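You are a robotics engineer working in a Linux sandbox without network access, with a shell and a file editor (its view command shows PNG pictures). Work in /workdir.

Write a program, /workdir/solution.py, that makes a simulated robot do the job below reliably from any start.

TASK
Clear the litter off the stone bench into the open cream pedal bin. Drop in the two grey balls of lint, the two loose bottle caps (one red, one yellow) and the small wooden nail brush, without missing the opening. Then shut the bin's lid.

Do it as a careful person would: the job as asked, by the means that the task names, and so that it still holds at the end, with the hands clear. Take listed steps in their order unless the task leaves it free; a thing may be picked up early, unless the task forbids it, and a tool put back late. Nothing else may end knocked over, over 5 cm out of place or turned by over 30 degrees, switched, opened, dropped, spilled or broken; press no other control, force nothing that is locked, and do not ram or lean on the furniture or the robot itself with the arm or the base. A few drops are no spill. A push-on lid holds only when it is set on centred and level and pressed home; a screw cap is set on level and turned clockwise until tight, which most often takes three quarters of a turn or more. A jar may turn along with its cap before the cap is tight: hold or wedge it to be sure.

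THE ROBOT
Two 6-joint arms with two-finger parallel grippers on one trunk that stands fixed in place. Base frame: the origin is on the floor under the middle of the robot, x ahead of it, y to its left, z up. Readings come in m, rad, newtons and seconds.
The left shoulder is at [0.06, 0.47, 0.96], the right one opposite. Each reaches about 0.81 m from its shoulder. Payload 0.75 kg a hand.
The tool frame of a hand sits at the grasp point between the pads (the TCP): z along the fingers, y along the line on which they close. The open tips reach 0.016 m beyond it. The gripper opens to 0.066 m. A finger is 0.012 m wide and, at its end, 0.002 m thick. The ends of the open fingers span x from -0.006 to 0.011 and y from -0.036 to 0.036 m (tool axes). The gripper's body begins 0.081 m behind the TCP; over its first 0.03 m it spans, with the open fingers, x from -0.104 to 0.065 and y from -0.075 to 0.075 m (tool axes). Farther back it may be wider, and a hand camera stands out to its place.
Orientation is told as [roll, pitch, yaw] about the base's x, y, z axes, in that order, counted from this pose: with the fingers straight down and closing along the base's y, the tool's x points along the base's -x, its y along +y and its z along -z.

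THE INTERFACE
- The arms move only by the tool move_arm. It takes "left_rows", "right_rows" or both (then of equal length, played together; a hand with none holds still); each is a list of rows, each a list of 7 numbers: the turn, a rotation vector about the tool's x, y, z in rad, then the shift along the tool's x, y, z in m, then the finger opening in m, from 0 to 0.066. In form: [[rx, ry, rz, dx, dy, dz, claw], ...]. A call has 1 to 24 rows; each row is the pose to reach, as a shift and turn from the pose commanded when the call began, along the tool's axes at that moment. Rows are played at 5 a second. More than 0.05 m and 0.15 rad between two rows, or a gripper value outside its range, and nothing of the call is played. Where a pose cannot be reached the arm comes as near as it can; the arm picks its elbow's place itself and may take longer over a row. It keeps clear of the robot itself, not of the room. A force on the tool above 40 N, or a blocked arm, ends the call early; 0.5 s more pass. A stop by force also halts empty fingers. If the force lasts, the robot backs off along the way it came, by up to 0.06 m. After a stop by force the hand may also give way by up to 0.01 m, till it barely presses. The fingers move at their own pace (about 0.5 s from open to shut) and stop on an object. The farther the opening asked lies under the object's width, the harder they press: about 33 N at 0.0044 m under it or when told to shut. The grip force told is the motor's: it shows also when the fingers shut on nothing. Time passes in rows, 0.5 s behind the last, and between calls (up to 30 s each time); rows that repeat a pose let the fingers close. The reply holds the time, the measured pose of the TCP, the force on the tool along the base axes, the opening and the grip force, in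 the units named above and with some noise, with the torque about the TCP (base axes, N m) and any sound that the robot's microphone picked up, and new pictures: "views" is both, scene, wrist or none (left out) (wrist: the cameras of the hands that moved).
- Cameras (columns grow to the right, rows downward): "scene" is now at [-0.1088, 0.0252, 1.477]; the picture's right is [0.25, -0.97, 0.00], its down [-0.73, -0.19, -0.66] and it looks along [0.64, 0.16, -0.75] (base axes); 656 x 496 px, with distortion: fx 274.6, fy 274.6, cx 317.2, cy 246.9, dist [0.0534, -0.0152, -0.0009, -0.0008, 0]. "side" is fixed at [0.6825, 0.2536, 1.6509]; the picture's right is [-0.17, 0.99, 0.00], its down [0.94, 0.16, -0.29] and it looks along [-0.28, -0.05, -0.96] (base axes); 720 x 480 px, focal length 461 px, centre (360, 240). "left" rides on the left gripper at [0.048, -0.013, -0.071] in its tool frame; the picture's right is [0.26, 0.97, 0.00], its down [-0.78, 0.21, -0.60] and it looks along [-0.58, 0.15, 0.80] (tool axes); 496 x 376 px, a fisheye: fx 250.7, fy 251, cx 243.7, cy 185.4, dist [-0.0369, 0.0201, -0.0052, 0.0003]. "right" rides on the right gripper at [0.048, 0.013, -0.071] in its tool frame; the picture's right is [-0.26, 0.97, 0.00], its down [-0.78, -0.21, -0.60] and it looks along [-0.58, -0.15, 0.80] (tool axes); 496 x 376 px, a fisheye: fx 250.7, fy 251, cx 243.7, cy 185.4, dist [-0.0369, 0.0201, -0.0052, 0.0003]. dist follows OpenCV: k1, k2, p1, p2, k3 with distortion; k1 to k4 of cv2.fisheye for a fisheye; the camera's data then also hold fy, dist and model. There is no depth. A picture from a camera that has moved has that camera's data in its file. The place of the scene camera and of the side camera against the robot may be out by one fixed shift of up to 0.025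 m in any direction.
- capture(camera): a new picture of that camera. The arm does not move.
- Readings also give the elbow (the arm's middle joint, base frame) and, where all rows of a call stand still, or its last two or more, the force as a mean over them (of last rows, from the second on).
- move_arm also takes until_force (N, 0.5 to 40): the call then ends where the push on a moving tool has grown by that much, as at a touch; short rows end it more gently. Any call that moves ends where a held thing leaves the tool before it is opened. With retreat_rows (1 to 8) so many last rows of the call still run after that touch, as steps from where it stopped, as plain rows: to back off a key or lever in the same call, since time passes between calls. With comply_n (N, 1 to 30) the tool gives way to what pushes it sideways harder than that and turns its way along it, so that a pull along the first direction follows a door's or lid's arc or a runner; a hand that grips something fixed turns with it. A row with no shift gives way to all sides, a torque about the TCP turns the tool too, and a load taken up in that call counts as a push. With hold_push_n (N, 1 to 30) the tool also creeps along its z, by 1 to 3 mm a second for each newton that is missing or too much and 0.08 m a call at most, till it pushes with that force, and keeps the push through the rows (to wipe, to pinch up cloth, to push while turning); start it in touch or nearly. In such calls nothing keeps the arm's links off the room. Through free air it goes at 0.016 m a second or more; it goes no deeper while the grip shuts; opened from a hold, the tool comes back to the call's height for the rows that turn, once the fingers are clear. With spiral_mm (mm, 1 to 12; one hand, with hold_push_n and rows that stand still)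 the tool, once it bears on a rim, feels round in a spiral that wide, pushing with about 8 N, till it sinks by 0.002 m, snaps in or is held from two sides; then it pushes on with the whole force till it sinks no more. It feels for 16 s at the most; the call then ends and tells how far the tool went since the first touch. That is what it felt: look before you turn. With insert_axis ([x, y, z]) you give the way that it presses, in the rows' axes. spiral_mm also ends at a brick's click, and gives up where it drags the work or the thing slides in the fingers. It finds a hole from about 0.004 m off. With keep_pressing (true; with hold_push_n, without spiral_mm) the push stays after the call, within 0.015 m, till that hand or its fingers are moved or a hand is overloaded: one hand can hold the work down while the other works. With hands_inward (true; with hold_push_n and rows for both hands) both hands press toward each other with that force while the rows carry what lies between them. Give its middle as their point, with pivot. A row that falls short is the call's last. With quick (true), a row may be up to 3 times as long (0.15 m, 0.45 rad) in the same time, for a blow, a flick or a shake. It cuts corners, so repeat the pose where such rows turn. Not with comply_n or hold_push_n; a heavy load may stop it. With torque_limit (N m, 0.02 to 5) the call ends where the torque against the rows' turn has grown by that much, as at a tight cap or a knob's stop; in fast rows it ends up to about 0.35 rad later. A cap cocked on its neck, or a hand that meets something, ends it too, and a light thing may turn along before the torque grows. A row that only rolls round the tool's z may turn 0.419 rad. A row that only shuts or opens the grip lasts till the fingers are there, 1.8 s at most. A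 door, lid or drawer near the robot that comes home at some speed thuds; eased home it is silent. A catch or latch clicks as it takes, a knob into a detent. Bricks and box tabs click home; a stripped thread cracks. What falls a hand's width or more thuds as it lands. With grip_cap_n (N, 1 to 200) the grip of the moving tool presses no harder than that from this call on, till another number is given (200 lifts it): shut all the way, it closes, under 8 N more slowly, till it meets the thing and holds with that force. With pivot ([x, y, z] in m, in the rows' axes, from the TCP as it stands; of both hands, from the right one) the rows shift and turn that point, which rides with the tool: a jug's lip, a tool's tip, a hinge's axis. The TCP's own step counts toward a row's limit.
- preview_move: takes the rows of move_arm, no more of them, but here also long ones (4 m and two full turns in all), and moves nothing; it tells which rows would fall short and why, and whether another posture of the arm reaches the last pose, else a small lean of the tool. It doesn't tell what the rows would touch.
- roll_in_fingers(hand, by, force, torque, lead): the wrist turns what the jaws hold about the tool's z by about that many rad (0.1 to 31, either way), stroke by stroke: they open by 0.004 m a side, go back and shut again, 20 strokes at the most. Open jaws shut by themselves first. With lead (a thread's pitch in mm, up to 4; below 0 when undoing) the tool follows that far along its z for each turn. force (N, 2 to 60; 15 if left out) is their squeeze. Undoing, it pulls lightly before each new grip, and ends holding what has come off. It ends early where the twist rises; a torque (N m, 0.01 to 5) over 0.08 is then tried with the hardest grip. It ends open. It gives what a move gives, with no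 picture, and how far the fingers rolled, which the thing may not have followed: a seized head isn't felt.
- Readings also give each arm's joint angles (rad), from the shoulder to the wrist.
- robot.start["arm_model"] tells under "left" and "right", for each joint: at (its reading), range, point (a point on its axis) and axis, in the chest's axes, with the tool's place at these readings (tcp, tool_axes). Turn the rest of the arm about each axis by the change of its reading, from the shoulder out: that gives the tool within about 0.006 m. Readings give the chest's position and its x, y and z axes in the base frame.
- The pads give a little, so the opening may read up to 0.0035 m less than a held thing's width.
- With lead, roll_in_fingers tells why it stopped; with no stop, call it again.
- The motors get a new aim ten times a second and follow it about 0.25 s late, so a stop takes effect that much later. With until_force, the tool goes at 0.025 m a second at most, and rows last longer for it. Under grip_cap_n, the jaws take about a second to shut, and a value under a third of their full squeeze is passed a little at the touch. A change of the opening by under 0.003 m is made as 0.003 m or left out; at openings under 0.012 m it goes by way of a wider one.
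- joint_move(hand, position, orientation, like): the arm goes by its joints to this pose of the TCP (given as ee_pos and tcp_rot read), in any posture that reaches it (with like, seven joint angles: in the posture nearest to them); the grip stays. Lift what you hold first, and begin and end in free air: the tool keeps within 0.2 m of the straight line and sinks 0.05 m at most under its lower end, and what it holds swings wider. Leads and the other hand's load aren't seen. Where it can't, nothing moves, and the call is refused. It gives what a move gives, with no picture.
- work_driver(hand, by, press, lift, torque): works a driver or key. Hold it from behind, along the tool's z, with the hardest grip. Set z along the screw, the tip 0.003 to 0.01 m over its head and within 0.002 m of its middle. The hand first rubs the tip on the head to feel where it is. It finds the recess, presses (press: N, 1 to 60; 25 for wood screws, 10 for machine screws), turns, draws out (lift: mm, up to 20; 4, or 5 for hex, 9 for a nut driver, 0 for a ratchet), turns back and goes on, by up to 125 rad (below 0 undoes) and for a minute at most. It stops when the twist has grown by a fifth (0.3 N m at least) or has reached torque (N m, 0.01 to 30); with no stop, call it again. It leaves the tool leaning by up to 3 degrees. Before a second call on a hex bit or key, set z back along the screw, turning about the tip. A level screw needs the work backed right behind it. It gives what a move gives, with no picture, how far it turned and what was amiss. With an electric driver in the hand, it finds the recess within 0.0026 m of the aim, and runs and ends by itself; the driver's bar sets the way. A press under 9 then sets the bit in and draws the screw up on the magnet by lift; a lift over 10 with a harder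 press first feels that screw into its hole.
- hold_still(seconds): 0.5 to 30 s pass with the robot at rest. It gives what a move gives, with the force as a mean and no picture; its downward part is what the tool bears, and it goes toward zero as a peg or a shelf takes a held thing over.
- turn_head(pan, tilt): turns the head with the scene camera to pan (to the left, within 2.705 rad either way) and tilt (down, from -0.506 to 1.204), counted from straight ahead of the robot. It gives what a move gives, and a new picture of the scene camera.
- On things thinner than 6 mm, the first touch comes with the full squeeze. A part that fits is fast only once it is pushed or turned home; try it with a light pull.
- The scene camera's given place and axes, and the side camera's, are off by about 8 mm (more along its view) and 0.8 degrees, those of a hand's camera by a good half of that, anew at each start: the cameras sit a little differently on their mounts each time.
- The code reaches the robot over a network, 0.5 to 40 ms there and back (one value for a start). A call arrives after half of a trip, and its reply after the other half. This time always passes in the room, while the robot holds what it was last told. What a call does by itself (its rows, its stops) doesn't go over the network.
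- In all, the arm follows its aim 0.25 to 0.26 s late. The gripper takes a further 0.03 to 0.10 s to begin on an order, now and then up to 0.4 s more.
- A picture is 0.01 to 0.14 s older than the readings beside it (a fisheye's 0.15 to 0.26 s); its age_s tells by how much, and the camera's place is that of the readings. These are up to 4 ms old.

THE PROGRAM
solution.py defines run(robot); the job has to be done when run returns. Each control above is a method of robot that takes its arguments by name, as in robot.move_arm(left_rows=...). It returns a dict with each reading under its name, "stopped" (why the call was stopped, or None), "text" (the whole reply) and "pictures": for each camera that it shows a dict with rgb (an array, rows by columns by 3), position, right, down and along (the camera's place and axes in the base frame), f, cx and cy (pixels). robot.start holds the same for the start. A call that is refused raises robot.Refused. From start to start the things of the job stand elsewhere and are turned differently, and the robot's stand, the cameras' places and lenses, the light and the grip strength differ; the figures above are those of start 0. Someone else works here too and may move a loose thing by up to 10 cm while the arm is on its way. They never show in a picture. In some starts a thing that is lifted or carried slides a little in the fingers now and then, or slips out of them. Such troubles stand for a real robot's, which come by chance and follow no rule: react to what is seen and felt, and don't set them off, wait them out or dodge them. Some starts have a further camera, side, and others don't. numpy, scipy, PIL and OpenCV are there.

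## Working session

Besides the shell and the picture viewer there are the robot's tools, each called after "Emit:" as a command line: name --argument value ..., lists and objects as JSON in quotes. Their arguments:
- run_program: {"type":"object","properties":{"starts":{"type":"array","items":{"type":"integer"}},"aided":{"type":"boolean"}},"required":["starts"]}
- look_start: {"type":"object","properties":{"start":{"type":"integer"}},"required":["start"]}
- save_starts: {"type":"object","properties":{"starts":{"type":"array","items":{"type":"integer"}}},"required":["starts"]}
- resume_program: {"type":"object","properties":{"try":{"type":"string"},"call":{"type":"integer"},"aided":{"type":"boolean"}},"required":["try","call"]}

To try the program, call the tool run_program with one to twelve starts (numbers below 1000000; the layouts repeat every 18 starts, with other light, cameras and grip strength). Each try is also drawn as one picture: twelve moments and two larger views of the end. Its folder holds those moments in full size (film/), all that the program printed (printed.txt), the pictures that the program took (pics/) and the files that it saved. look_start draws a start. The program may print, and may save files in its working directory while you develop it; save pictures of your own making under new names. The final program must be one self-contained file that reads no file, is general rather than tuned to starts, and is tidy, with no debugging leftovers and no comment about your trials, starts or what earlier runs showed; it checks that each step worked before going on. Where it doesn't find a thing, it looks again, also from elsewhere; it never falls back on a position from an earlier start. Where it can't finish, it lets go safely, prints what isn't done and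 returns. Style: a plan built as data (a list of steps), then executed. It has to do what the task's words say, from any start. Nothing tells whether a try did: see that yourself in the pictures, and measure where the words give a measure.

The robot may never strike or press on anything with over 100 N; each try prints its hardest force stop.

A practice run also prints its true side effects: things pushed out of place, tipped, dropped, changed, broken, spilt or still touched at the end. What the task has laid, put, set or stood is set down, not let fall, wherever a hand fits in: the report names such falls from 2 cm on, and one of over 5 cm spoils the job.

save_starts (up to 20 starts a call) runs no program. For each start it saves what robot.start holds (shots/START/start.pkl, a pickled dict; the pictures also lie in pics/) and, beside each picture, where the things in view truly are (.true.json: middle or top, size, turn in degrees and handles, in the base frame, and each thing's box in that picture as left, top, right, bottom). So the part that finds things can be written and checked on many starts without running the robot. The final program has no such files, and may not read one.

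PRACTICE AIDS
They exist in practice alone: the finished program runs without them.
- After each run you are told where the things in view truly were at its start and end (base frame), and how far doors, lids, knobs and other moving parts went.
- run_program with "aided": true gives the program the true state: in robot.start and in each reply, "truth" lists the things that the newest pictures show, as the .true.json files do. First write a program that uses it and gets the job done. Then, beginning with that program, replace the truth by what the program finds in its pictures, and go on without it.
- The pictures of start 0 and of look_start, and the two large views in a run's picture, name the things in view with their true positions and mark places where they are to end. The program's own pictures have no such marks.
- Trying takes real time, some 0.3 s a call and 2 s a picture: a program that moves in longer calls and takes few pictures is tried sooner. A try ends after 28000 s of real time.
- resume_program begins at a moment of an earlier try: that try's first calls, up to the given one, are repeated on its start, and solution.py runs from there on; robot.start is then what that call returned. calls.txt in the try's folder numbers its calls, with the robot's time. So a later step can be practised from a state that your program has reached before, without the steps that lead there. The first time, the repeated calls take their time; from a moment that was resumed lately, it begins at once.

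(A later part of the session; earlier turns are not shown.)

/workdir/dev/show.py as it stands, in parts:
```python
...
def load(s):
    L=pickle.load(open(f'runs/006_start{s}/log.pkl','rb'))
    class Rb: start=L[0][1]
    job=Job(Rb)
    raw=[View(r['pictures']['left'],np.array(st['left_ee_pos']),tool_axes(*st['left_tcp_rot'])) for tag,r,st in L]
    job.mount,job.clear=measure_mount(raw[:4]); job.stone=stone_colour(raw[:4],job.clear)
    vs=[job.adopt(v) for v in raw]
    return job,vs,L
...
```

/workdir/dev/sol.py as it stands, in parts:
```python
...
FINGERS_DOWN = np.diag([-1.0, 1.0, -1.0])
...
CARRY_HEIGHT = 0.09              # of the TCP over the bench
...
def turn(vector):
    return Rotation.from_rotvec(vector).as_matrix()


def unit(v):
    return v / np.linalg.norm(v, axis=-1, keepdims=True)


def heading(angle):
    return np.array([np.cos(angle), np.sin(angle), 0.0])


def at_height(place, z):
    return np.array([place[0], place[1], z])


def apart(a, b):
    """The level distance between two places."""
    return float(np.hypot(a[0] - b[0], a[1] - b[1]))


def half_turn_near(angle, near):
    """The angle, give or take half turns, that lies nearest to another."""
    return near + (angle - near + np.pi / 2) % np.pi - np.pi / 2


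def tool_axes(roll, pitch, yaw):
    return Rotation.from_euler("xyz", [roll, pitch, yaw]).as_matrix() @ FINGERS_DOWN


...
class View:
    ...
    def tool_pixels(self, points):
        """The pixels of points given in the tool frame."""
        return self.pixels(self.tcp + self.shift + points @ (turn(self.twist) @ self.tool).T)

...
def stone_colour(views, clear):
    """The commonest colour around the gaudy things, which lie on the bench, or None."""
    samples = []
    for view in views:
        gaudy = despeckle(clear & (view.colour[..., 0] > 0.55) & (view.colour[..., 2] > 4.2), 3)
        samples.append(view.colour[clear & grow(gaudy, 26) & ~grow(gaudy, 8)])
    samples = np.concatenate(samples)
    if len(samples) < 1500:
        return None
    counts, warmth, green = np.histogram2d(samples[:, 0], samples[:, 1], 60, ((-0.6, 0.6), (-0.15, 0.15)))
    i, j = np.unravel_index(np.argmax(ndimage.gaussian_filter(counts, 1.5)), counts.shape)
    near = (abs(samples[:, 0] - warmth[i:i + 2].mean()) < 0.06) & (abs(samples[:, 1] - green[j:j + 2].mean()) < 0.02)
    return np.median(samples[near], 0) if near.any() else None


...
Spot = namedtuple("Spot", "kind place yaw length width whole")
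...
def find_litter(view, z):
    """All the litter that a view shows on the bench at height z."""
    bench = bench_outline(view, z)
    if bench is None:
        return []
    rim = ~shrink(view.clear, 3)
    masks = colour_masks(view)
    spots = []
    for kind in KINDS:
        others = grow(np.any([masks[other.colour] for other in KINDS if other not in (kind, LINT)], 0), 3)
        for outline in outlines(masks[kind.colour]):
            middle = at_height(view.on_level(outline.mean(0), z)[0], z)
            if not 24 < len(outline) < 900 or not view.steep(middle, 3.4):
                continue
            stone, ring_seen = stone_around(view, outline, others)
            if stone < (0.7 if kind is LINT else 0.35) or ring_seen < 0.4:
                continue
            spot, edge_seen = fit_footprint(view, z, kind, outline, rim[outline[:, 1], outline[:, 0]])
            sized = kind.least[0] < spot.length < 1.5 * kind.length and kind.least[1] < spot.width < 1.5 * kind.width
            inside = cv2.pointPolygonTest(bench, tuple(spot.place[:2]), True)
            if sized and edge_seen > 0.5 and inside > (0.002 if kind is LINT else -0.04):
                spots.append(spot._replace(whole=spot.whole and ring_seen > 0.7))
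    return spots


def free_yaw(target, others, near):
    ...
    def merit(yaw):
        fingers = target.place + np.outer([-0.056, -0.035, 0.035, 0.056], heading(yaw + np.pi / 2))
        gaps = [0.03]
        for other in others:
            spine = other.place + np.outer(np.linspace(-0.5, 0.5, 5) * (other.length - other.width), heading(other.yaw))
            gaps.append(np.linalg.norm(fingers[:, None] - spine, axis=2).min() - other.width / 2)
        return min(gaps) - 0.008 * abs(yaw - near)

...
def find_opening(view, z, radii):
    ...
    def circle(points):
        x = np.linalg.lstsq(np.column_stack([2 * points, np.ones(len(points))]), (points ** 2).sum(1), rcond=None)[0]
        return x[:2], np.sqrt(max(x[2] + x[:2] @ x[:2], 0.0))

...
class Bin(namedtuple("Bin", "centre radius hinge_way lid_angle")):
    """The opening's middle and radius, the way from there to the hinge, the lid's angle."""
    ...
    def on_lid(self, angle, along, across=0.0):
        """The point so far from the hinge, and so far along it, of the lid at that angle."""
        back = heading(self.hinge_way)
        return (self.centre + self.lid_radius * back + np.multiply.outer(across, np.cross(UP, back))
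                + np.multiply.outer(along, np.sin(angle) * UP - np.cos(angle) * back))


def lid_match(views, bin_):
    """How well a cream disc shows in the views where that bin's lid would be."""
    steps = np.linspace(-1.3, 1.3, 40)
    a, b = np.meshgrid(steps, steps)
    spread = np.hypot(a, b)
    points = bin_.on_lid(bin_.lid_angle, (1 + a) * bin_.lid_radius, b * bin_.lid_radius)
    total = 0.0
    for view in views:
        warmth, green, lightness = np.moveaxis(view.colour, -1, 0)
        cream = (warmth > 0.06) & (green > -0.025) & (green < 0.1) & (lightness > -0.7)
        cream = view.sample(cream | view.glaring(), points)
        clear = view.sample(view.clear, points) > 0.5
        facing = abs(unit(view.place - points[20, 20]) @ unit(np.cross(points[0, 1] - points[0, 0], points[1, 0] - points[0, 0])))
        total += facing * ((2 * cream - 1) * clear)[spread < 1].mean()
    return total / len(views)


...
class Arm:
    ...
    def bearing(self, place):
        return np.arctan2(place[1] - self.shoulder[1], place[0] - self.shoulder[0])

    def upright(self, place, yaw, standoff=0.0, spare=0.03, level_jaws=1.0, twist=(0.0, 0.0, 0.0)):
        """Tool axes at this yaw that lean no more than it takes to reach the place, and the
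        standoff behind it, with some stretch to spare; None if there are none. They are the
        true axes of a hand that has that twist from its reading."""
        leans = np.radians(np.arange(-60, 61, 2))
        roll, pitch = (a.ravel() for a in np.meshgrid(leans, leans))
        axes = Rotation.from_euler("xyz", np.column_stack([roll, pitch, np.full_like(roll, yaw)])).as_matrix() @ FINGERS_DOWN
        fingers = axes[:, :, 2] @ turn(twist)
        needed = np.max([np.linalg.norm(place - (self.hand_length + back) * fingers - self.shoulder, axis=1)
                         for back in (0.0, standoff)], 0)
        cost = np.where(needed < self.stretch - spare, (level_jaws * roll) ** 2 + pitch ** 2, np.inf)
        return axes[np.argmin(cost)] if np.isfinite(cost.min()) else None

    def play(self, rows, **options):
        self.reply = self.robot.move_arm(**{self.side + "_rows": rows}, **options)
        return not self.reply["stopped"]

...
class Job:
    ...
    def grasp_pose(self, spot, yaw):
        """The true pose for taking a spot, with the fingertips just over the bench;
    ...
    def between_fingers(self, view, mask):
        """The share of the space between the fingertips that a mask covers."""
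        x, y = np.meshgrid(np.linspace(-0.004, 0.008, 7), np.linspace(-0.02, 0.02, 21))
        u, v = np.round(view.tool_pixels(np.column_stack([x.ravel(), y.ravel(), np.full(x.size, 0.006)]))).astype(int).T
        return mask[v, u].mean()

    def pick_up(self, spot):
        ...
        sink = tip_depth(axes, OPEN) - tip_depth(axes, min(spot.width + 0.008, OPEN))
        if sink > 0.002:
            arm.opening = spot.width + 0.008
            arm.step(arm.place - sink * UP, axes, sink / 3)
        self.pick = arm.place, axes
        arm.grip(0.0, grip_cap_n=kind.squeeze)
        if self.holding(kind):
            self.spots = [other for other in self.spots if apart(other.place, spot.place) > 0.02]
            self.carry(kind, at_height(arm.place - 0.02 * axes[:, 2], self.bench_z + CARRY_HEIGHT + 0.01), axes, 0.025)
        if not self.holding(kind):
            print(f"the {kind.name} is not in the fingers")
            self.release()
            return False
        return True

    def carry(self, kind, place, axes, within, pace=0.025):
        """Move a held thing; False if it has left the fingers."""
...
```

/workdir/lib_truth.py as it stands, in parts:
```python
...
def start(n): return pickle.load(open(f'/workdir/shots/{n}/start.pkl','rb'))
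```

```bash
cd /workdir; cp dev/sol.py dev/sol_v11.py
python - <<'E'
p='dev/sol.py'
s=open(p).read()
old=s[s.index('    def upright(self'):s.index('    def play(self')]
new='''    def upright(self, place, yaw, standoff=0.0, spare=0.03, level_jaws=1.0, twist=(0.0, 0.0, 0.0)):
        """Tool axes at this yaw that lean little and reach the place, and the standoff behind
        it, with at least that much stretch to spare; None if there are none. They are the
        true axes of a hand that has that twist from its reading."""
        leans = np.radians(np.arange(-60, 61, 2))
        roll, pitch = (a.ravel() for a in np.meshgrid(leans, leans))
        axes = Rotation.from_euler("xyz", np.column_stack([roll, pitch, np.full_like(roll, yaw)])).as_matrix() @ FINGERS_DOWN
        fingers = axes[:, :, 2] @ turn(twist)
        left = self.stretch - np.max([np.linalg.norm(place - (self.hand_length + back) * fingers - self.shoulder, axis=1)
                                      for back in (0.0, standoff)], 0)
        # Near full stretch the joints' friction reads as a large force, so some lean is the lesser evil.
        strain = 12 * np.maximum(0.055 - left, 0.0)
        cost = np.where(left > spare, (level_jaws * roll) ** 2 + pitch ** 2 + strain ** 2, np.inf)
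        return axes[np.argmin(cost)] if np.isfinite(cost.min()) else None

'''
s=s.replace(old,new)
open(p,'w').write(s)
E
cd dev; cat > t25.py <<'E'
import pickle, numpy as np, importlib
import sol, sol_v11
class R: pass
r=R(); r.start=pickle.load(open('/workdir/shots/0/start.pkl','rb'))
for x,y in [(0.54,0.5),(0.585,0.375),(0.62,0.47),(0.66,0.43),(0.70,0.445),(0.695,0.578),(0.724,0.484),(0.745,0.49)]:
  for dy in (0,0.8,1.57):
    out=[]
    for m in (sol_v11,sol):
        j=m.Job(r)
        sp=m.Spot(m.BRUSH,np.array([x,y,0.85]),0,0.095,0.036,True)
        p=j.grasp_pose(sp,j.arm.bearing(sp.place)+dy)
        if p is None: out.append('none'); continue
        pl,ax=p
        sp_=[j.arm.stretch-np.linalg.norm(q-j.arm.hand_length*ax[:,2]-j.arm.shoulder) for q in (pl,pl-0.12*ax[:,2],m.at_height(pl-0.02*ax[:,2],0.95))]
        out.append('lean %2.0f jaws %2.0f spare %s'%(np.degrees(np.arccos(-ax[2,2])),np.degrees(np.arcsin(abs(ax[2,1]))),np.round(sp_,3)))
    print(x,y,dy,' | '.join(out))
for c in ([0.4,0.13,0.555],[0.45,0.18,0.555]):
  for m in (sol_v11,sol):
    j=m.Job(r); b=m.Bin(np.array(c),0.113,np.radians(270),np.radians(98))
    arc=[b.on_lid(a,1.45*b.lid_radius) for a in np.linspace(b.lid_angle+0.5,0.9,8)]
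    above=m.at_height(arc[0],b.centre[2]+2*b.lid_radius+0.1)
    arm=min(j.arm,j.right,key=lambda h:m.apart(h.shoulder,above))
    yaw=m.half_turn_near(b.hinge_way+np.pi/2,0)
    arc=[p for p in arc if arm.upright(p,yaw) is not None]
    print(c,arm.side,len(arc),arm.upright(max(arc,key=lambda p:np.linalg.norm(p-arm.shoulder)),yaw)[:,2].round(3))
for m in (sol_v11,sol):
    j=m.Job(r); print([j.arm.upright(np.array(p),y)[:,2].round(2).tolist() for p,y in m.LOOKOUTS+m.SPARE_LOOKOUTS+m.BIN_LOOKOUTS])
E
python t25.py
```

```text
0.54 0.5 0 lean  0 jaws  0 spare [0.112 0.072 0.089] | lean  0 jaws  0 spare [0.112 0.072 0.089]
0.54 0.5 0.8 lean  0 jaws  0 spare [0.112 0.072 0.089] | lean  0 jaws  0 spare [0.112 0.072 0.089]
0.54 0.5 1.57 lean  0 jaws  0 spare [0.112 0.072 0.089] | lean  0 jaws  0 spare [0.112 0.072 0.089]
0.585 0.375 0 lean  2 jaws  0 spare [0.068 0.035 0.047] | lean  6 jaws  0 spare [0.081 0.055 0.061]
0.585 0.375 0.8 lean  2 jaws  0 spare [0.066 0.032 0.045] | lean  8 jaws  2 spare [0.084 0.06  0.065]
0.585 0.375 1.57 lean  2 jaws  2 spare [0.067 0.034 0.047] | lean  4 jaws  4 spare [0.074 0.044 0.054]
0.62 0.47 0 lean  6 jaws  0 spare [0.055 0.031 0.036] | lean 10 jaws  0 spare [0.069 0.052 0.051]
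0.62 0.47 0.8 lean  6 jaws  2 spare [0.054 0.029 0.035] | lean 12 jaws  2 spare [0.068 0.05  0.05 ]
0.62 0.47 1.57 lean  6 jaws  6 spare [0.055 0.03  0.037] | lean  8 jaws  8 spare [0.062 0.041 0.044]
0.66 0.43 0 lean 12 jaws  0 spare [0.035 0.025 0.02 ] | lean 16 jaws  0 spare [0.049 0.047 0.035]
0.66 0.43 0.8 lean 16 jaws  2 spare [0.037 0.027 0.022] | lean 20 jaws  4 spare [0.051 0.05  0.038]
0.66 0.43 1.57 lean 12 jaws 12 spare [0.035 0.024 0.021] | lean 12 jaws 12 spare [0.035 0.024 0.021]
0.7 0.445 0 lean 20 jaws  0 spare [0.024 0.033 0.013] | lean 24 jaws  0 spare [0.038 0.055 0.028]
0.7 0.445 0.8 lean 24 jaws  4 spare [0.022 0.028 0.011] | lean 27 jaws  5 spare [0.032 0.044 0.022]
0.7 0.445 1.57 lean 20 jaws 20 spare [0.026 0.033 0.016] | lean 20 jaws 20 spare [0.026 0.033 0.016]
0.695 0.578 0 lean 20 jaws  0 spare [0.021 0.03  0.009] | lean 26 jaws  0 spare [0.041 0.063 0.031]
0.695 0.578 0.8 lean 26 jaws  4 spare [0.023 0.032 0.012] | lean 27 jaws  5 spare [0.028 0.041 0.018]
0.695 0.578 1.57 lean 20 jaws 20 spare [0.023 0.029 0.013] | lean 20 jaws 20 spare [0.023 0.029 0.013]
0.724 0.484 0 lean 26 jaws  0 spare [0.021 0.044 0.012] | lean 30 jaws  0 spare [0.034 0.066 0.027]
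0.724 0.484 0.8 lean 32 jaws  5 spare [0.021 0.043 0.014] | lean 32 jaws  5 spare [0.021 0.043 0.014]
0.724 0.484 1.57 lean 26 jaws 26 spare [0.025 0.045 0.018] | lean 26 jaws 26 spare [0.025 0.045 0.018]
0.745 0.49 0 lean 32 jaws  0 spare [0.019 0.057 0.014] | lean 36 jaws  0 spare [0.031 0.078 0.028]
0.745 0.49 0.8 lean 41 jaws  6 spare [0.021 0.059 0.018] | lean 41 jaws  6 spare [0.021 0.059 0.018]
0.745 0.49 1.57 none | none
[0.4, 0.13, 0.555] right 8 [ 0.302  0.469 -0.83 ]
[0.4, 0.13, 0.555] right 8 [ 0.302  0.469 -0.83 ]
[0.45, 0.18, 0.555] right 7 [ 0.458  0.669 -0.586]
[0.45, 0.18, 0.555] right 7 [ 0.458  0.669 -0.586]
[[0.0, 0.0, -1.0], [0.0, 0.0, -1.0], [0.0, 0.0, -1.0], [0.0, 0.0, -1.0], [0.0, 0.0, -1.0], [0.0, 0.0, -1.0], [0.14, 0.0, -0.99], [0.0, 0.0, -1.0], [0.0, 0.0, -1.0], [0.0, 0.0, -1.0], [0.0, 0.0, -1.0]]
[[0.0, 0.0, -1.0], [0.0, 0.0, -1.0], [0.0, 0.0, -1.0], [0.0, 0.0, -1.0], [0.0, 0.0, -1.0], [0.0, 0.0, -1.0], [0.21, 0.0, -0.98], [0.0, 0.0, -1.0], [0.0, 0.0, -1.0], [0.07, -0.03, -1.0], [0.0, 0.0, -1.0]]
```

```bash
cd /workdir/dev; cat t18.py; cat data.py; ls ../runs/015_start7/pics | sed -n 70,84p
```

```text
from data import *
import sol, sol_v9
from multiprocessing import Pool
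def work(run):
    job,vs,F=prepared(run); z=job.bench_z; out=[]
    for f in F[1:]:
        v=job.adopt(view_of(f))
        if v.tcp[1]<0.3 or v.tcp[2]<0.89: continue
        a=find_litter(v,z); b=sol_v9.find_litter(v,z)
        f=lambda s:(s.kind.colour,s.place[:2].round(3).tolist(),round(s.length*1000),round(s.width*1000),bool(s.whole))
        for s in a:
            m=[t for t in b if t.kind.name==s.kind.name and apart(t.place,s.place)<0.02]
            if not m: out.append((run,v.name,'new',f(s)))
            elif apart(m[0].place,s.place)>0.002: out.append((run,v.name,'moved',f(s),f(m[0])))
        for s in b:
            if not [t for t in a if t.kind.name==s.kind.name and apart(t.place,s.place)<0.02]:
                true=s.kind.colour!='grey' or min(apart(s.place,t) for t in [(.448,.421),(.53,.417),(.398,.371),(.48,.367)])<0.025
                if true: out.append((run,v.name,'lost',f(s)))
        for s in a:
            if s.kind is LINT and min(apart(s.place,t) for t in [(.448,.421),(.53,.417),(.398,.371),(.48,.367)])>0.025: out.append((run,v.name,'FALSE',f(s)))
    return out
with Pool(2) as p: R=sum(p.map(work,runs(sys.argv[1:])),[])
for r in R: print(*r)
from replay import *
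import re,pickle
def runs(pats):
    out=[]
    for p in pats: out+=sorted(os.path.basename(d) for d in glob.glob(f'/workdir/runs/{p}*'))
    return out
def prepared(run):
    job,vs,F=setup(run+'/../'+run if False else run)
    z=fit_level(vs[1:],0.85,np.zeros(3),(0.05,0.08),22); z=fit_level(vs[1:],z,np.zeros(3),(0.05,0.08),6)
    job.twist=np.median([v.twist for v in vs[1:]],0); job.bench_z=z
    return job,vs,F
148_left.png
162_left.json
162_left.png
166_left.json
166_left.png
169_left.json
169_left.png
172_left.json
172_left.png
176_left.json
176_left.png
180_left.json
180_left.png
183_left.json
183_left.png
```

```bash
cd /workdir/dev; python t18.py 016 015_start7 2>&1 | grep -v " new \| moved " | head -30
```

```text
016_start120 066 lost ('wood', [0.583, 0.357], 57, 36, False)
016_start120 107 lost ('wood', [0.59, 0.398], 69, 47, False)
016_start125 172 lost ('wood', [0.766, 0.735], 62, 28, False)
016_start126 018 lost ('wood', [0.723, 0.451], 66, 36, False)
016_start129 018 lost ('wood', [0.68, 0.49], 61, 38, False)
016_start130 037 lost ('wood', [0.655, 0.413], 62, 41, False)
015_start7 039 FALSE ('grey', [0.458, 0.284], 37, 34, True)
015_start7 067 FALSE ('grey', [0.425, 0.365], 37, 29, False)
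015_start7 071 FALSE ('grey', [0.423, 0.366], 35, 25, False)
015_start7 075 FALSE ('grey', [0.426, 0.364], 33, 27, False)
015_start7 105 FALSE ('grey', [0.422, 0.365], 36, 25, True)
015_start7 109 FALSE ('grey', [0.422, 0.365], 37, 26, True)
015_start7 381 lost ('wood', [0.477, 0.616], 58, 20, False)
```

View /workdir/runs/015_start7/pics/039_left.png

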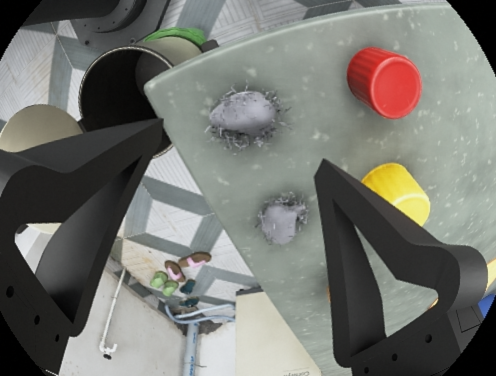

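```bash
cd /workdir; python - <<'E'
import ast,re,collections
s=open('dev/sol.py').read(); t=ast.parse(s)
names=set()
for n in ast.walk(t):
    if isinstance(n,(ast.FunctionDef,ast.ClassDef)): names.add(n.name)
for n in t.body:
    if isinstance(n,ast.Assign): names|={x.id for x in n.targets if isinstance(x,ast.Name)}
for n in ast.walk(t):
    if isinstance(n,ast.Attribute) and isinstance(n.ctx,ast.Store): names.add(n.attr)
print('used once:',[n for n in sorted(names) if len(re.findall(r'\b'+n+r'\b',s))<2])
for f in ast.walk(t):
    if isinstance(f,ast.FunctionDef):
        st={x.id for x in ast.walk(f) if isinstance(x,ast.Name) and isinstance(x.ctx,ast.Store)}|{a.arg for a in f.args.args}
        ld={x.id for x in ast.walk(f) if isinstance(x,ast.Name) and isinstance(x.ctx,ast.Load)}
        if st-ld-{'_','self'}: print(f.name,st-ld-{'_','self'})
for i,l in enumerate(s.splitlines(),1):
    if len(l)>116: print(i,len(l),l.strip()[:60])
E
grep -n "print(" dev/sol.py
```

```text
used once: []
264 117 near = (abs(samples[:, 0] - warmth[i:i + 2].mean()) < 0.06) 
432 117 sized = kind.least[0] < spot.length < 1.5 * kind.length and 
449 120 spine = other.place + np.outer(np.linspace(-0.5, 0.5, 5) * (
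473 117 x = np.linalg.lstsq(np.column_stack([2 * points, np.ones(len
529 130 facing = abs(unit(view.place - points[20, 20]) @ unit(np.cro
581 125 axes = Rotation.from_euler("xyz", np.column_stack([roll, pit
583 121 left = self.stretch - np.max([np.linalg.norm(place - (self.h
884 120 u, v = np.round(view.tool_pixels(np.column_stack([x.ravel(),
915 119 self.carry(kind, at_height(arm.place - 0.02 * axes[:, 2], se
388:def fit_footprint(view, z, kind, outline, hidden):
431:            spot, edge_seen = fit_footprint(view, z, kind, outline, rim[outline[:, 1], outline[:, 0]])
746:        print(f"bench at height {z:.3f} with: " + ", ".join(spot.kind.name for spot in self.spots))
780:                print(f"bin's rim at {centre.round(3)}, radius {radius:.3f}, hinge towards "
812:        print(f"drawing the {spot.kind.name} nearer from {spot.place.round(3)}")
893:            print(f"cannot get at the {kind.name}: {trouble}")
904:            print(f"the {kind.name} is not between the fingers")
917:            print(f"the {kind.name} is not in the fingers")
963:                print("the bin is not where it was")
970:            print(f"the {kind.name} slipped out at {arm.place.round(3)}")
988:                print(f"the {kind.name} is in the bin")
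1043:                print("the lid is shut")
1070:            print(f"cannot {describe(step)}: {trouble}")
1075:                print(f"cannot draw back: {more}")
1078:    print("not done: " + "; ".join(undone) if undone else "all done")
```

```bash
cd /workdir; python - <<'E'
p='dev/sol.py'
s=open(p).read()
def rep(a,b):
    global s
    assert s.count(a)==1,a
    s=s.replace(a,b)
rep('''    near = (abs(samples[:, 0] - warmth[i:i + 2].mean()) < 0.06) & (abs(samples[:, 1] - green[j:j + 2].mean()) < 0.02)
''','''    near = (abs(samples[:, :2] - [warmth[i:i + 2].mean(), green[j:j + 2].mean()]) < [0.06, 0.02]).all(1)
''')
rep('''            sized = kind.least[0] < spot.length < 1.5 * kind.length and kind.least[1] < spot.width < 1.5 * kind.width
''','''            sized = (kind.least[0] < spot.length < 1.5 * kind.length
                     and kind.least[1] < spot.width < 1.5 * kind.width)
''')
rep('''            spine = other.place + np.outer(np.linspace(-0.5, 0.5, 5) * (other.length - other.width), heading(other.yaw))
''','''            along = np.linspace(-0.5, 0.5, 5) * (other.length - other.width)
            spine = other.place + np.outer(along, heading(other.yaw))
''')
rep('''        x = np.linalg.lstsq(np.column_stack([2 * points, np.ones(len(points))]), (points ** 2).sum(1), rcond=None)[0]
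''','''        terms = np.column_stack([2 * points, np.ones(len(points))])
        x = np.linalg.lstsq(terms, (points ** 2).sum(1), rcond=None)[0]
''')
rep('''    total = 0.0
    for view in views:
''','''    normal = unit(np.cross(points[0, 1] - points[0, 0], points[1, 0] - points[0, 0]))
    total = 0.0
    for view in views:
''')
rep('''        facing = abs(unit(view.place - points[20, 20]) @ unit(np.cross(points[0, 1] - points[0, 0], points[1, 0] - points[0, 0])))
''','''        facing = abs(unit(view.place - points[20, 20]) @ normal)
''')
rep('''        axes = Rotation.from_euler("xyz", np.column_stack([roll, pitch, np.full_like(roll, yaw)])).as_matrix() @ FINGERS_DOWN
        fingers = axes[:, :, 2] @ turn(twist)
        left = self.stretch - np.max([np.linalg.norm(place - (self.hand_length + back) * fingers - self.shoulder, axis=1)
                                      for back in (0.0, standoff)], 0)
        # Near full stretch the joints' friction reads as a large force, so some lean is the lesser evil.
''','''        axes = tool_axes(roll, pitch, np.full_like(roll, yaw))
        fingers = axes[:, :, 2] @ turn(twist)
        wrists = np.array([place - (self.hand_length + back) * fingers for back in (0.0, standoff)])
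        left = self.stretch - np.linalg.norm(wrists - self.shoulder, axis=2).max(0)
        # Near full stretch the joints' friction reads as a large force; more lean eases that.
''')
rep('''    return Rotation.from_euler("xyz", [roll, pitch, yaw]).as_matrix() @ FINGERS_DOWN
''','''    return Rotation.from_euler("xyz", np.transpose([roll, pitch, yaw])).as_matrix() @ FINGERS_DOWN
''')
rep('''        u, v = np.round(view.tool_pixels(np.column_stack([x.ravel(), y.ravel(), np.full(x.size, 0.006)]))).astype(int).T
''','''        gap = np.column_stack([x.ravel(), y.ravel(), np.full(x.size, 0.006)])
        u, v = np.round(view.tool_pixels(gap)).astype(int).T
''')
rep('''            self.carry(kind, at_height(arm.place - 0.02 * axes[:, 2], self.bench_z + CARRY_HEIGHT + 0.01), axes, 0.025)
''','''            lifted = at_height(arm.place - 0.02 * axes[:, 2], self.bench_z + CARRY_HEIGHT + 0.01)
            self.carry(kind, lifted, axes, 0.025)
''')
open(p,'w').write(s)
E
cd dev; python t25.py | tail -12; cd ..; cp dev/sol.py solution.py; cp dev/sol.py dev/sol_v12.py
```

```text
0.724 0.484 0 lean 26 jaws  0 spare [0.021 0.044 0.012] | lean 30 jaws  0 spare [0.034 0.066 0.027]
0.724 0.484 0.8 lean 32 jaws  5 spare [0.021 0.043 0.014] | lean 32 jaws  5 spare [0.021 0.043 0.014]
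0.724 0.484 1.57 lean 26 jaws 26 spare [0.025 0.045 0.018] | lean 26 jaws 26 spare [0.025 0.045 0.018]
0.745 0.49 0 lean 32 jaws  0 spare [0.019 0.057 0.014] | lean 36 jaws  0 spare [0.031 0.078 0.028]
0.745 0.49 0.8 lean 41 jaws  6 spare [0.021 0.059 0.018] | lean 41 jaws  6 spare [0.021 0.059 0.018]
0.745 0.49 1.57 none | none
[0.4, 0.13, 0.555] right 8 [ 0.302  0.469 -0.83 ]
[0.4, 0.13, 0.555] right 8 [ 0.302  0.469 -0.83 ]
[0.45, 0.18, 0.555] right 7 [ 0.458  0.669 -0.586]
[0.45, 0.18, 0.555] right 7 [ 0.458  0.669 -0.586]
[[0.0, 0.0, -1.0], [0.0, 0.0, -1.0], [0.0, 0.0, -1.0], [0.0, 0.0, -1.0], [0.0, 0.0, -1.0], [0.0, 0.0, -1.0], [0.14, 0.0, -0.99], [0.0, 0.0, -1.0], [0.0, 0.0, -1.0], [0.0, 0.0, -1.0], [0.0, 0.0, -1.0]]
[[0.0, 0.0, -1.0], [0.0, 0.0, -1.0], [0.0, 0.0, -1.0], [0.0, 0.0, -1.0], [0.0, 0.0, -1.0], [0.0, 0.0, -1.0], [0.21, 0.0, -0.98], [0.0, 0.0, -1.0], [0.0, 0.0, -1.0], [0.07, -0.03, -1.0], [0.0, 0.0, -1.0]]
```

Emit:
run_program --starts '[132,133,134,135,136,137,138,139,140,141,142,143]'

```text
start 132: the program ran to its end; ended at 232 s after 196 calls; force stops 0; side effects: none; picture: runs/017_start132/film.png
truly, at the start (base frame, m): ball of lint middle [0.398, 0.371, 0.858]; pedal bin middle [0.4, 0.13, 0.372], turned -180.0 degrees; ball of lint middle [0.48, 0.367, 0.859]; lid middle [0.4, 0.45, 0.864], turned -90.0 degrees; lid middle [0.49, 0.45, 0.868], turned -90.0 degrees; nail brush middle [0.691, 0.445, 0.867], turned -159.0 degrees; pedal bin lid middle [0.4, -0.018, 0.674], turned to 94.0 degrees (shut 0.0, open 94.0)
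truly, at the end (base frame, m): ball of lint middle [0.464, 0.052, 0.237]; pedal bin middle [0.4, 0.13, 0.372], turned -180.0 degrees; ball of lint middle [0.351, 0.157, 0.232]; lid middle [0.404, 0.137, 0.238], turned -91.0 degrees; lid middle [0.401, 0.14, 0.242], turned -58.0 degrees; nail brush middle [0.474, 0.131, 0.241], turned 83.0 degrees; pedal bin lid middle [0.4, 0.131, 0.563], turned to -0.0 degrees (shut 0.0, open 94.0)
truly, parts that move: pedal bin lid turns from 0 (shut) to 94 (open) degrees: 94 at the start, -0 to 94 on the way, -0 at the end; pedal turns from 0 (shut) to 6 (open) degrees: -0 at the start, -0 to -0 on the way, -0 at the end
bench at height 0.853 with: ball of lint, red cap, ball of lint, yellow cap, nail brush
bin's rim at [0.41  0.125 0.547], radius 0.115, hinge towards 267 degrees, lid at 102
the ball of lint is in the bin
the ball of lint is in the bin
the red cap is in the bin
the yellow cap is in the bin
the nail brush is in the bin
the lid is shut
all done

start 133: the program ran to its end; ended at 239 s after 205 calls; force stops 0; side effects: none; picture: runs/017_start133/film.png
truly, at the start (base frame, m): ball of lint middle [0.398, 0.371, 0.858]; pedal bin middle [0.4, 0.13, 0.372], turned -180.0 degrees; ball of lint middle [0.48, 0.367, 0.859]; lid middle [0.4, 0.45, 0.864], turned -90.0 degrees; lid middle [0.49, 0.45, 0.868], turned -90.0 degrees; nail brush middle [0.617, 0.416, 0.867], turned -160.0 degrees; pedal bin lid middle [0.4, -0.018, 0.674], turned to 94.0 degrees (shut 0.0, open 94.0)
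truly, at the end (base frame, m): ball of lint middle [0.434, 0.087, 0.232]; pedal bin middle [0.4, 0.13, 0.372], turned -180.0 degrees; ball of lint middle [0.461, 0.056, 0.233]; lid middle [0.424, 0.128, 0.238], turned -74.0 degrees; lid middle [0.429, 0.128, 0.242], turned -85.0 degrees; nail brush middle [0.374, 0.125, 0.261], turned -155.0 degrees; pedal bin lid middle [0.4, 0.131, 0.563], turned to -0.0 degrees (shut 0.0, open 94.0)
truly, parts that move: pedal bin lid turns from 0 (shut) to 94 (open) degrees: 94 at the start, -0 to 94 on the way, -0 at the end; pedal turns from 0 (shut) to 6 (open) degrees: -0 at the start, -0 to -0 on the way, -0 at the end
bench at height 0.850 with: ball of lint, red cap, ball of lint, yellow cap, nail brush
bin's rim at [0.406 0.11  0.544], radius 0.115, hinge towards 273 degrees, lid at 102
the ball of lint is in the bin
the ball of lint is in the bin
the red cap is in the bin
the yellow cap is in the bin
the nail brush is in the bin
the lid is shut
all done

start 134: the program ran to its end; ended at 238 s after 195 calls; force stops 0; side effects: none; picture: runs/017_start134/film.png
truly, at the start (base frame, m): ball of lint middle [0.398, 0.371, 0.858]; pedal bin middle [0.4, 0.13, 0.372], turned -180.0 degrees; ball of lint middle [0.48, 0.367, 0.859]; lid middle [0.4, 0.45, 0.864], turned -90.0 degrees; lid middle [0.49, 0.45, 0.868], turned -90.0 degrees; nail brush middle [0.624, 0.535, 0.867], turned -101.0 degrees; pedal bin lid middle [0.4, -0.018, 0.674], turned to 94.0 degrees (shut 0.0, open 94.0)
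truly, at the end (base frame, m): ball of lint middle [0.404, 0.207, 0.232]; pedal bin middle [0.4, 0.13, 0.372], turned -180.0 degrees; ball of lint middle [0.437, 0.074, 0.233]; lid middle [0.463, 0.098, 0.242], turned -105.0 degrees; lid middle [0.407, 0.041, 0.242], turned 89.0 degrees; nail brush middle [0.332, 0.094, 0.241], turned -89.0 degrees; pedal bin lid middle [0.4, 0.131, 0.563], turned to -0.0 degrees (shut 0.0, open 94.0)
truly, parts that move: pedal bin lid turns from 0 (shut) to 94 (open) degrees: 94 at the start, -0 to 94 on the way, -0 at the end; pedal turns from 0 (shut) to 6 (open) degrees: -0 at the start, -0 to -0 on the way, -0 at the end
bench at height 0.849 with: ball of lint, red cap, ball of lint, yellow cap, nail brush
bin's rim at [0.395 0.12  0.539], radius 0.117, hinge towards 273 degrees, lid at 98
the ball of lint is in the bin
the ball of lint is in the bin
the red cap is in the bin
the yellow cap is in the bin
the nail brush is in the bin
the lid is shut
all done

start 135: the program ran to its end; ended at 228 s after 193 calls; force stops 0; side effects: none; picture: runs/017_start135/film.png
truly, at the start (base frame, m): ball of lint middle [0.448, 0.421, 0.858]; pedal bin middle [0.45, 0.18, 0.372], turned 180.0 degrees; ball of lint middle [0.53, 0.417, 0.859]; lid middle [0.45, 0.5, 0.864], turned -90.0 degrees; lid middle [0.54, 0.5, 0.868], turned -90.0 degrees; nail brush middle [0.671, 0.46, 0.867], turned 177.0 degrees; pedal bin lid middle [0.45, 0.032, 0.674], turned to 94.0 degrees (shut 0.0, open 94.0)
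truly, at the end (base frame, m): ball of lint middle [0.52, 0.223, 0.232]; pedal bin middle [0.45, 0.18, 0.372], turned 180.0 degrees; ball of lint middle [0.538, 0.237, 0.237]; lid middle [0.508, 0.189, 0.238], turned -75.0 degrees; lid middle [0.379, 0.234, 0.242], turned -80.0 degrees; nail brush middle [0.385, 0.155, 0.241], turned -2.0 degrees; pedal bin lid middle [0.45, 0.181, 0.563], turned to -0.0 degrees (shut 0.0, open 94.0)
truly, parts that move: pedal bin lid turns from 0 (shut) to 94 (open) degrees: 94 at the start, -0 to 94 on the way, -0 at the end; pedal turns from 0 (shut) to 6 (open) degrees: -0 at the start, -0 to -0 on the way, -0 at the end
bench at height 0.855 with: ball of lint, red cap, nail brush, ball of lint, yellow cap
bin's rim at [0.461 0.198 0.539], radius 0.117, hinge towards 267 degrees, lid at 110
the ball of lint is in the bin
the ball of lint is in the bin
the red cap is in the bin
the yellow cap is in the bin
the nail brush is in the bin
the lid is shut
all done

start 136: the program ran to its end; ended at 243 s after 211 calls; force stops 0; side effects: none; picture: runs/017_start136/film.png
truly, at the start (base frame, m): ball of lint middle [0.448, 0.421, 0.858]; pedal bin middle [0.45, 0.18, 0.372], turned -180.0 degrees; ball of lint middle [0.53, 0.417, 0.859]; lid middle [0.45, 0.5, 0.864], turned -90.0 degrees; lid middle [0.54, 0.5, 0.868], turned -90.0 degrees; nail brush middle [0.662, 0.497, 0.867], turned -17.0 degrees; pedal bin lid middle [0.45, 0.032, 0.674], turned to 94.0 degrees (shut 0.0, open 94.0)
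truly, at the end (base frame, m): ball of lint middle [0.391, 0.157, 0.232]; pedal bin middle [0.45, 0.18, 0.372], turned 180.0 degrees; ball of lint middle [0.519, 0.139, 0.233]; lid middle [0.419, 0.241, 0.238], turned -104.0 degrees; lid middle [0.42, 0.246, 0.242], turned -83.0 degrees; nail brush middle [0.386, 0.198, 0.241], turned -7.0 degrees; pedal bin lid middle [0.45, 0.181, 0.563], turned to -0.0 degrees (shut 0.0, open 94.0)
truly, parts that move: pedal bin lid turns from 0 (shut) to 94 (open) degrees: 94 at the start, -0 to 94 on the way, -0 at the end; pedal turns from 0 (shut) to 6 (open) degrees: -0 at the start, -0 to -0 on the way, -0 at the end
bench at height 0.848 with: ball of lint, red cap, ball of lint, yellow cap, nail brush
bin's rim at [0.436 0.172 0.54 ], radius 0.117, hinge towards 276 degrees, lid at 110
the ball of lint is in the bin
the ball of lint is in the bin
the red cap is in the bin
the yellow cap is in the bin
the nail brush is in the bin
the lid is shut
all done

start 137: the program ran to its end; ended at 235 s after 195 calls; force stops 0; side effects: none; picture: runs/017_start137/film.png
truly, at the start (base frame, m): ball of lint middle [0.398, 0.371, 0.858]; pedal bin middle [0.4, 0.13, 0.372], turned -180.0 degrees; ball of lint middle [0.48, 0.367, 0.859]; lid middle [0.4, 0.45, 0.864], turned -90.0 degrees; lid middle [0.49, 0.45, 0.868], turned -90.0 degrees; nail brush middle [0.613, 0.536, 0.867], turned 76.0 degrees; pedal bin lid middle [0.4, -0.018, 0.674], turned to 94.0 degrees (shut 0.0, open 94.0)
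truly, at the end (base frame, m): ball of lint middle [0.373, 0.229, 0.232]; pedal bin middle [0.4, 0.13, 0.372], turned -180.0 degrees; ball of lint middle [0.415, 0.075, 0.232]; lid middle [0.468, 0.136, 0.238], turned -134.0 degrees; lid middle [0.464, 0.192, 0.242], turned 3.0 degrees; nail brush middle [0.402, 0.186, 0.241], turned -133.0 degrees; pedal bin lid middle [0.4, 0.131, 0.563], turned to -0.0 degrees (shut 0.0, open 94.0)
truly, parts that move: pedal bin lid turns from 0 (shut) to 94 (open) degrees: 94 at the start, -0 to 94 on the way, -0 at the end; pedal turns from 0 (shut) to 6 (open) degrees: -0 at the start, -0 to -0 on the way, -0 at the end
bench at height 0.850 with: ball of lint, red cap, ball of lint, yellow cap, nail brush
bin's rim at [0.404 0.117 0.526], radius 0.119, hinge towards 270 degrees, lid at 98
the ball of lint is in the bin
the ball of lint is in the bin
the red cap is in the bin
the yellow cap is in the bin
the nail brush is in the bin
the lid is shut
all done

start 138: the program ran to its end; ended at 237 s after 197 calls; force stops 0; side effects: none; picture: runs/017_start138/film.png
truly, at the start (base frame, m): ball of lint middle [0.398, 0.371, 0.858]; pedal bin middle [0.4, 0.13, 0.372], turned 180.0 degrees; ball of lint middle [0.48, 0.367, 0.859]; lid middle [0.4, 0.45, 0.864], turned -90.0 degrees; lid middle [0.49, 0.45, 0.868], turned -90.0 degrees; nail brush middle [0.585, 0.375, 0.867], turned -91.0 degrees; pedal bin lid middle [0.4, -0.018, 0.674], turned to 94.0 degrees (shut 0.0, open 94.0)
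truly, at the end (base frame, m): ball of lint middle [0.357, 0.224, 0.232]; pedal bin middle [0.4, 0.13, 0.372], turned 180.0 degrees; ball of lint middle [0.414, 0.226, 0.232]; lid middle [0.418, 0.181, 0.238], turned -85.0 degrees; lid middle [0.417, 0.178, 0.242], turned -73.0 degrees; nail brush middle [0.343, 0.109, 0.241], turned -167.0 degrees; pedal bin lid middle [0.4, 0.131, 0.563], turned to -0.0 degrees (shut 0.0, open 94.0)
truly, parts that move: pedal bin lid turns from 0 (shut) to 94 (open) degrees: 94 at the start, -0 to 94 on the way, -0 at the end; pedal turns from 0 (shut) to 6 (open) degrees: -0 at the start, -0 to -0 on the way, -0 at the end
bench at height 0.852 with: ball of lint, red cap, ball of lint, yellow cap, nail brush
bin's rim at [0.399 0.142 0.534], radius 0.118, hinge towards 270 degrees, lid at 102
the ball of lint is in the bin
the ball of lint is in the bin
the red cap is in the bin
the yellow cap is in the bin
the nail brush is in the bin
the lid is shut
all done

start 139: the program ran to its end; ended at 255 s after 217 calls; force stops 0; side effects: none; picture: runs/017_start139/film.png
truly, at the start (base frame, m): ball of lint middle [0.448, 0.421, 0.858]; pedal bin middle [0.45, 0.18, 0.372], turned -180.0 degrees; ball of lint middle [0.53, 0.417, 0.859]; lid middle [0.45, 0.5, 0.864], turned -90.0 degrees; lid middle [0.54, 0.5, 0.868], turned -90.0 degrees; nail brush middle [0.735, 0.492, 0.867], turned 118.0 degrees; pedal bin lid middle [0.45, 0.032, 0.674], turned to 94.0 degrees (shut 0.0, open 94.0)
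truly, at the end (base frame, m): ball of lint middle [0.5, 0.099, 0.233]; pedal bin middle [0.45, 0.18, 0.372], turned 180.0 degrees; ball of lint middle [0.487, 0.193, 0.232]; lid middle [0.378, 0.115, 0.238], turned -10.0 degrees; lid middle [0.375, 0.226, 0.249], turned 141.0 degrees; nail brush middle [0.46, 0.127, 0.241], turned 111.0 degrees; pedal bin lid middle [0.45, 0.181, 0.563], turned to -0.0 degrees (shut 0.0, open 94.0)
truly, parts that move: pedal bin lid turns from 0 (shut) to 94 (open) degrees: 94 at the start, -0 to 94 on the way, -0 at the end; pedal turns from 0 (shut) to 6 (open) degrees: -0 at the start, -0 to -0 on the way, -0 at the end
bench at height 0.849 with: ball of lint, red cap, nail brush, ball of lint, yellow cap
bin's rim at [0.444 0.168 0.524], radius 0.120, hinge towards 273 degrees, lid at 98
the ball of lint is in the bin
the ball of lint is in the bin
the red cap is in the bin
the yellow cap is in the bin
drawing the nail brush nearer from [0.742 0.495 0.85 ]
the nail brush is in the bin
the lid is shut
all done

start 140: the program ran to its end; ended at 238 s after 204 calls; force stops 0; side effects: none; picture: runs/017_start140/film.png
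truly, at the start (base frame, m): ball of lint middle [0.448, 0.421, 0.858]; pedal bin middle [0.45, 0.18, 0.372], turned 180.0 degrees; ball of lint middle [0.53, 0.417, 0.859]; lid middle [0.45, 0.5, 0.864], turned -90.0 degrees; lid middle [0.54, 0.5, 0.868], turned -90.0 degrees; nail brush middle [0.721, 0.467, 0.867], turned -106.0 degrees; pedal bin lid middle [0.45, 0.032, 0.674], turned to 94.0 degrees (shut 0.0, open 94.0)
truly, at the end (base frame, m): ball of lint middle [0.541, 0.157, 0.232]; pedal bin middle [0.45, 0.18, 0.372], turned 180.0 degrees; ball of lint middle [0.381, 0.174, 0.233]; lid middle [0.429, 0.179, 0.238], turned -112.0 degrees; lid middle [0.424, 0.176, 0.242], turned -107.0 degrees; nail brush middle [0.474, 0.202, 0.26], turned -152.0 degrees; pedal bin lid middle [0.45, 0.181, 0.563], turned to -0.0 degrees (shut 0.0, open 94.0)
truly, parts that move: pedal bin lid turns from 0 (shut) to 94 (open) degrees: 94 at the start, -0 to 94 on the way, -0 at the end; pedal turns from 0 (shut) to 6 (open) degrees: -0 at the start, -0 to -0 on the way, -0 at the end
bench at height 0.851 with: ball of lint, red cap, nail brush, ball of lint, yellow cap
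bin's rim at [0.455 0.181 0.553], radius 0.113, hinge towards 270 degrees, lid at 98
the ball of lint is in the bin
the ball of lint is in the bin
the red cap is in the bin
the yellow cap is in the bin
the nail brush is in the bin
the lid is shut
all done

start 141: the program ran to its end; ended at 223 s after 192 calls; force stops 0; side effects: none; picture: runs/017_start141/film.png
truly, at the start (base frame, m): ball of lint middle [0.398, 0.371, 0.858]; pedal bin middle [0.4, 0.13, 0.372], turned -180.0 degrees; ball of lint middle [0.48, 0.367, 0.859]; lid middle [0.4, 0.45, 0.864], turned -90.0 degrees; lid middle [0.49, 0.45, 0.868], turned -90.0 degrees; nail brush middle [0.655, 0.348, 0.867], turned 160.0 degrees; pedal bin lid middle [0.4, -0.018, 0.674], turned to 94.0 degrees (shut 0.0, open 94.0)
truly, at the end (base frame, m): ball of lint middle [0.401, 0.047, 0.232]; pedal bin middle [0.4, 0.13, 0.372], turned 180.0 degrees; ball of lint middle [0.456, 0.127, 0.232]; lid middle [0.42, 0.134, 0.238], turned -71.0 degrees; lid middle [0.42, 0.129, 0.242], turned -75.0 degrees; nail brush middle [0.357, 0.195, 0.241], turned -171.0 degrees; pedal bin lid middle [0.4, 0.131, 0.563], turned to -0.0 degrees (shut 0.0, open 94.0)
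truly, parts that move: pedal bin lid turns from 0 (shut) to 94 (open) degrees: 94 at the start, -0 to 94 on the way, -0 at the end; pedal turns from 0 (shut) to 6 (open) degrees: -0 at the start, -0 to -0 on the way, -0 at the end
bench at height 0.844 with: nail brush, ball of lint, red cap, yellow cap, ball of lint
bin's rim at [0.376 0.143 0.551], radius 0.113, hinge towards 276 degrees, lid at 110
the ball of lint is in the bin
the ball of lint is in the bin
the red cap is in the bin
the yellow cap is in the bin
the nail brush is in the bin
the lid is shut
all done

start 142: the program ran to its end; ended at 230 s after 198 calls; force stops 0; side effects: none; picture: runs/017_start142/film.png
truly, at the start (base frame, m): ball of lint middle [0.448, 0.421, 0.858]; pedal bin middle [0.45, 0.18, 0.372], turned 180.0 degrees; ball of lint middle [0.53, 0.417, 0.859]; lid middle [0.45, 0.5, 0.864], turned -90.0 degrees; lid middle [0.54, 0.5, 0.868], turned -90.0 degrees; nail brush middle [0.695, 0.578, 0.867], turned -6.0 degrees; pedal bin lid middle [0.45, 0.032, 0.674], turned to 94.0 degrees (shut 0.0, open 94.0)
truly, at the end (base frame, m): ball of lint middle [0.419, 0.13, 0.232]; pedal bin middle [0.45, 0.18, 0.372], turned 180.0 degrees; ball of lint middle [0.457, 0.137, 0.234]; lid middle [0.426, 0.271, 0.238], turned 156.0 degrees; lid middle [0.459, 0.092, 0.242], turned 58.0 degrees; nail brush middle [0.438, 0.182, 0.241], turned -20.0 degrees; pedal bin lid middle [0.45, 0.181, 0.563], turned to -0.0 degrees (shut 0.0, open 94.0)
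truly, parts that move: pedal bin lid turns from 0 (shut) to 94 (open) degrees: 94 at the start, -0 to 94 on the way, -0 at the end; pedal turns from 0 (shut) to 6 (open) degrees: -0 at the start, -0 to -0 on the way, -0 at the end
bench at height 0.846 with: ball of lint, red cap, ball of lint, yellow cap, nail brush
bin's rim at [0.444 0.161 0.551], radius 0.113, hinge towards 273 degrees, lid at 98
the ball of lint is in the bin
the ball of lint is in the bin
the red cap is in the bin
the yellow cap is in the bin
the nail brush is in the bin
the lid is shut
all done

start 143: the program ran to its end; ended at 251 s after 216 calls; force stops 0; side effects: none; picture: runs/017_start143/film.png
truly, at the start (base frame, m): ball of lint middle [0.398, 0.371, 0.858]; pedal bin middle [0.4, 0.13, 0.372], turned -180.0 degrees; ball of lint middle [0.48, 0.367, 0.859]; lid middle [0.4, 0.45, 0.864], turned -90.0 degrees; lid middle [0.49, 0.45, 0.868], turned -90.0 degrees; nail brush middle [0.596, 0.48, 0.867], turned 81.0 degrees; pedal bin lid middle [0.4, -0.018, 0.674], turned to 94.0 degrees (shut 0.0, open 94.0)
truly, at the end (base frame, m): ball of lint middle [0.431, 0.16, 0.232]; pedal bin middle [0.4, 0.13, 0.372], turned -180.0 degrees; ball of lint middle [0.479, 0.178, 0.232]; lid middle [0.406, 0.121, 0.238], turned -74.0 degrees; lid middle [0.405, 0.122, 0.242], turned -81.0 degrees; nail brush middle [0.371, 0.211, 0.241], turned 22.0 degrees; pedal bin lid middle [0.4, 0.131, 0.563], turned to -0.0 degrees (shut 0.0, open 94.0)
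truly, parts that move: pedal bin lid turns from 0 (shut) to 94 (open) degrees: 94 at the start, -0 to 94 on the way, -0 at the end; pedal turns from 0 (shut) to 6 (open) degrees: -0 at the start, -0 to -0 on the way, -0 at the end
bench at height 0.851 with: ball of lint, red cap, ball of lint, yellow cap, nail brush
bin's rim at [0.401 0.116 0.535], radius 0.118, hinge towards 273 degrees, lid at 98
the ball of lint is in the bin
the ball of lint is in the bin
the red cap is in the bin
the yellow cap is in the bin
the nail brush is in the bin
the lid is shut
all done
```

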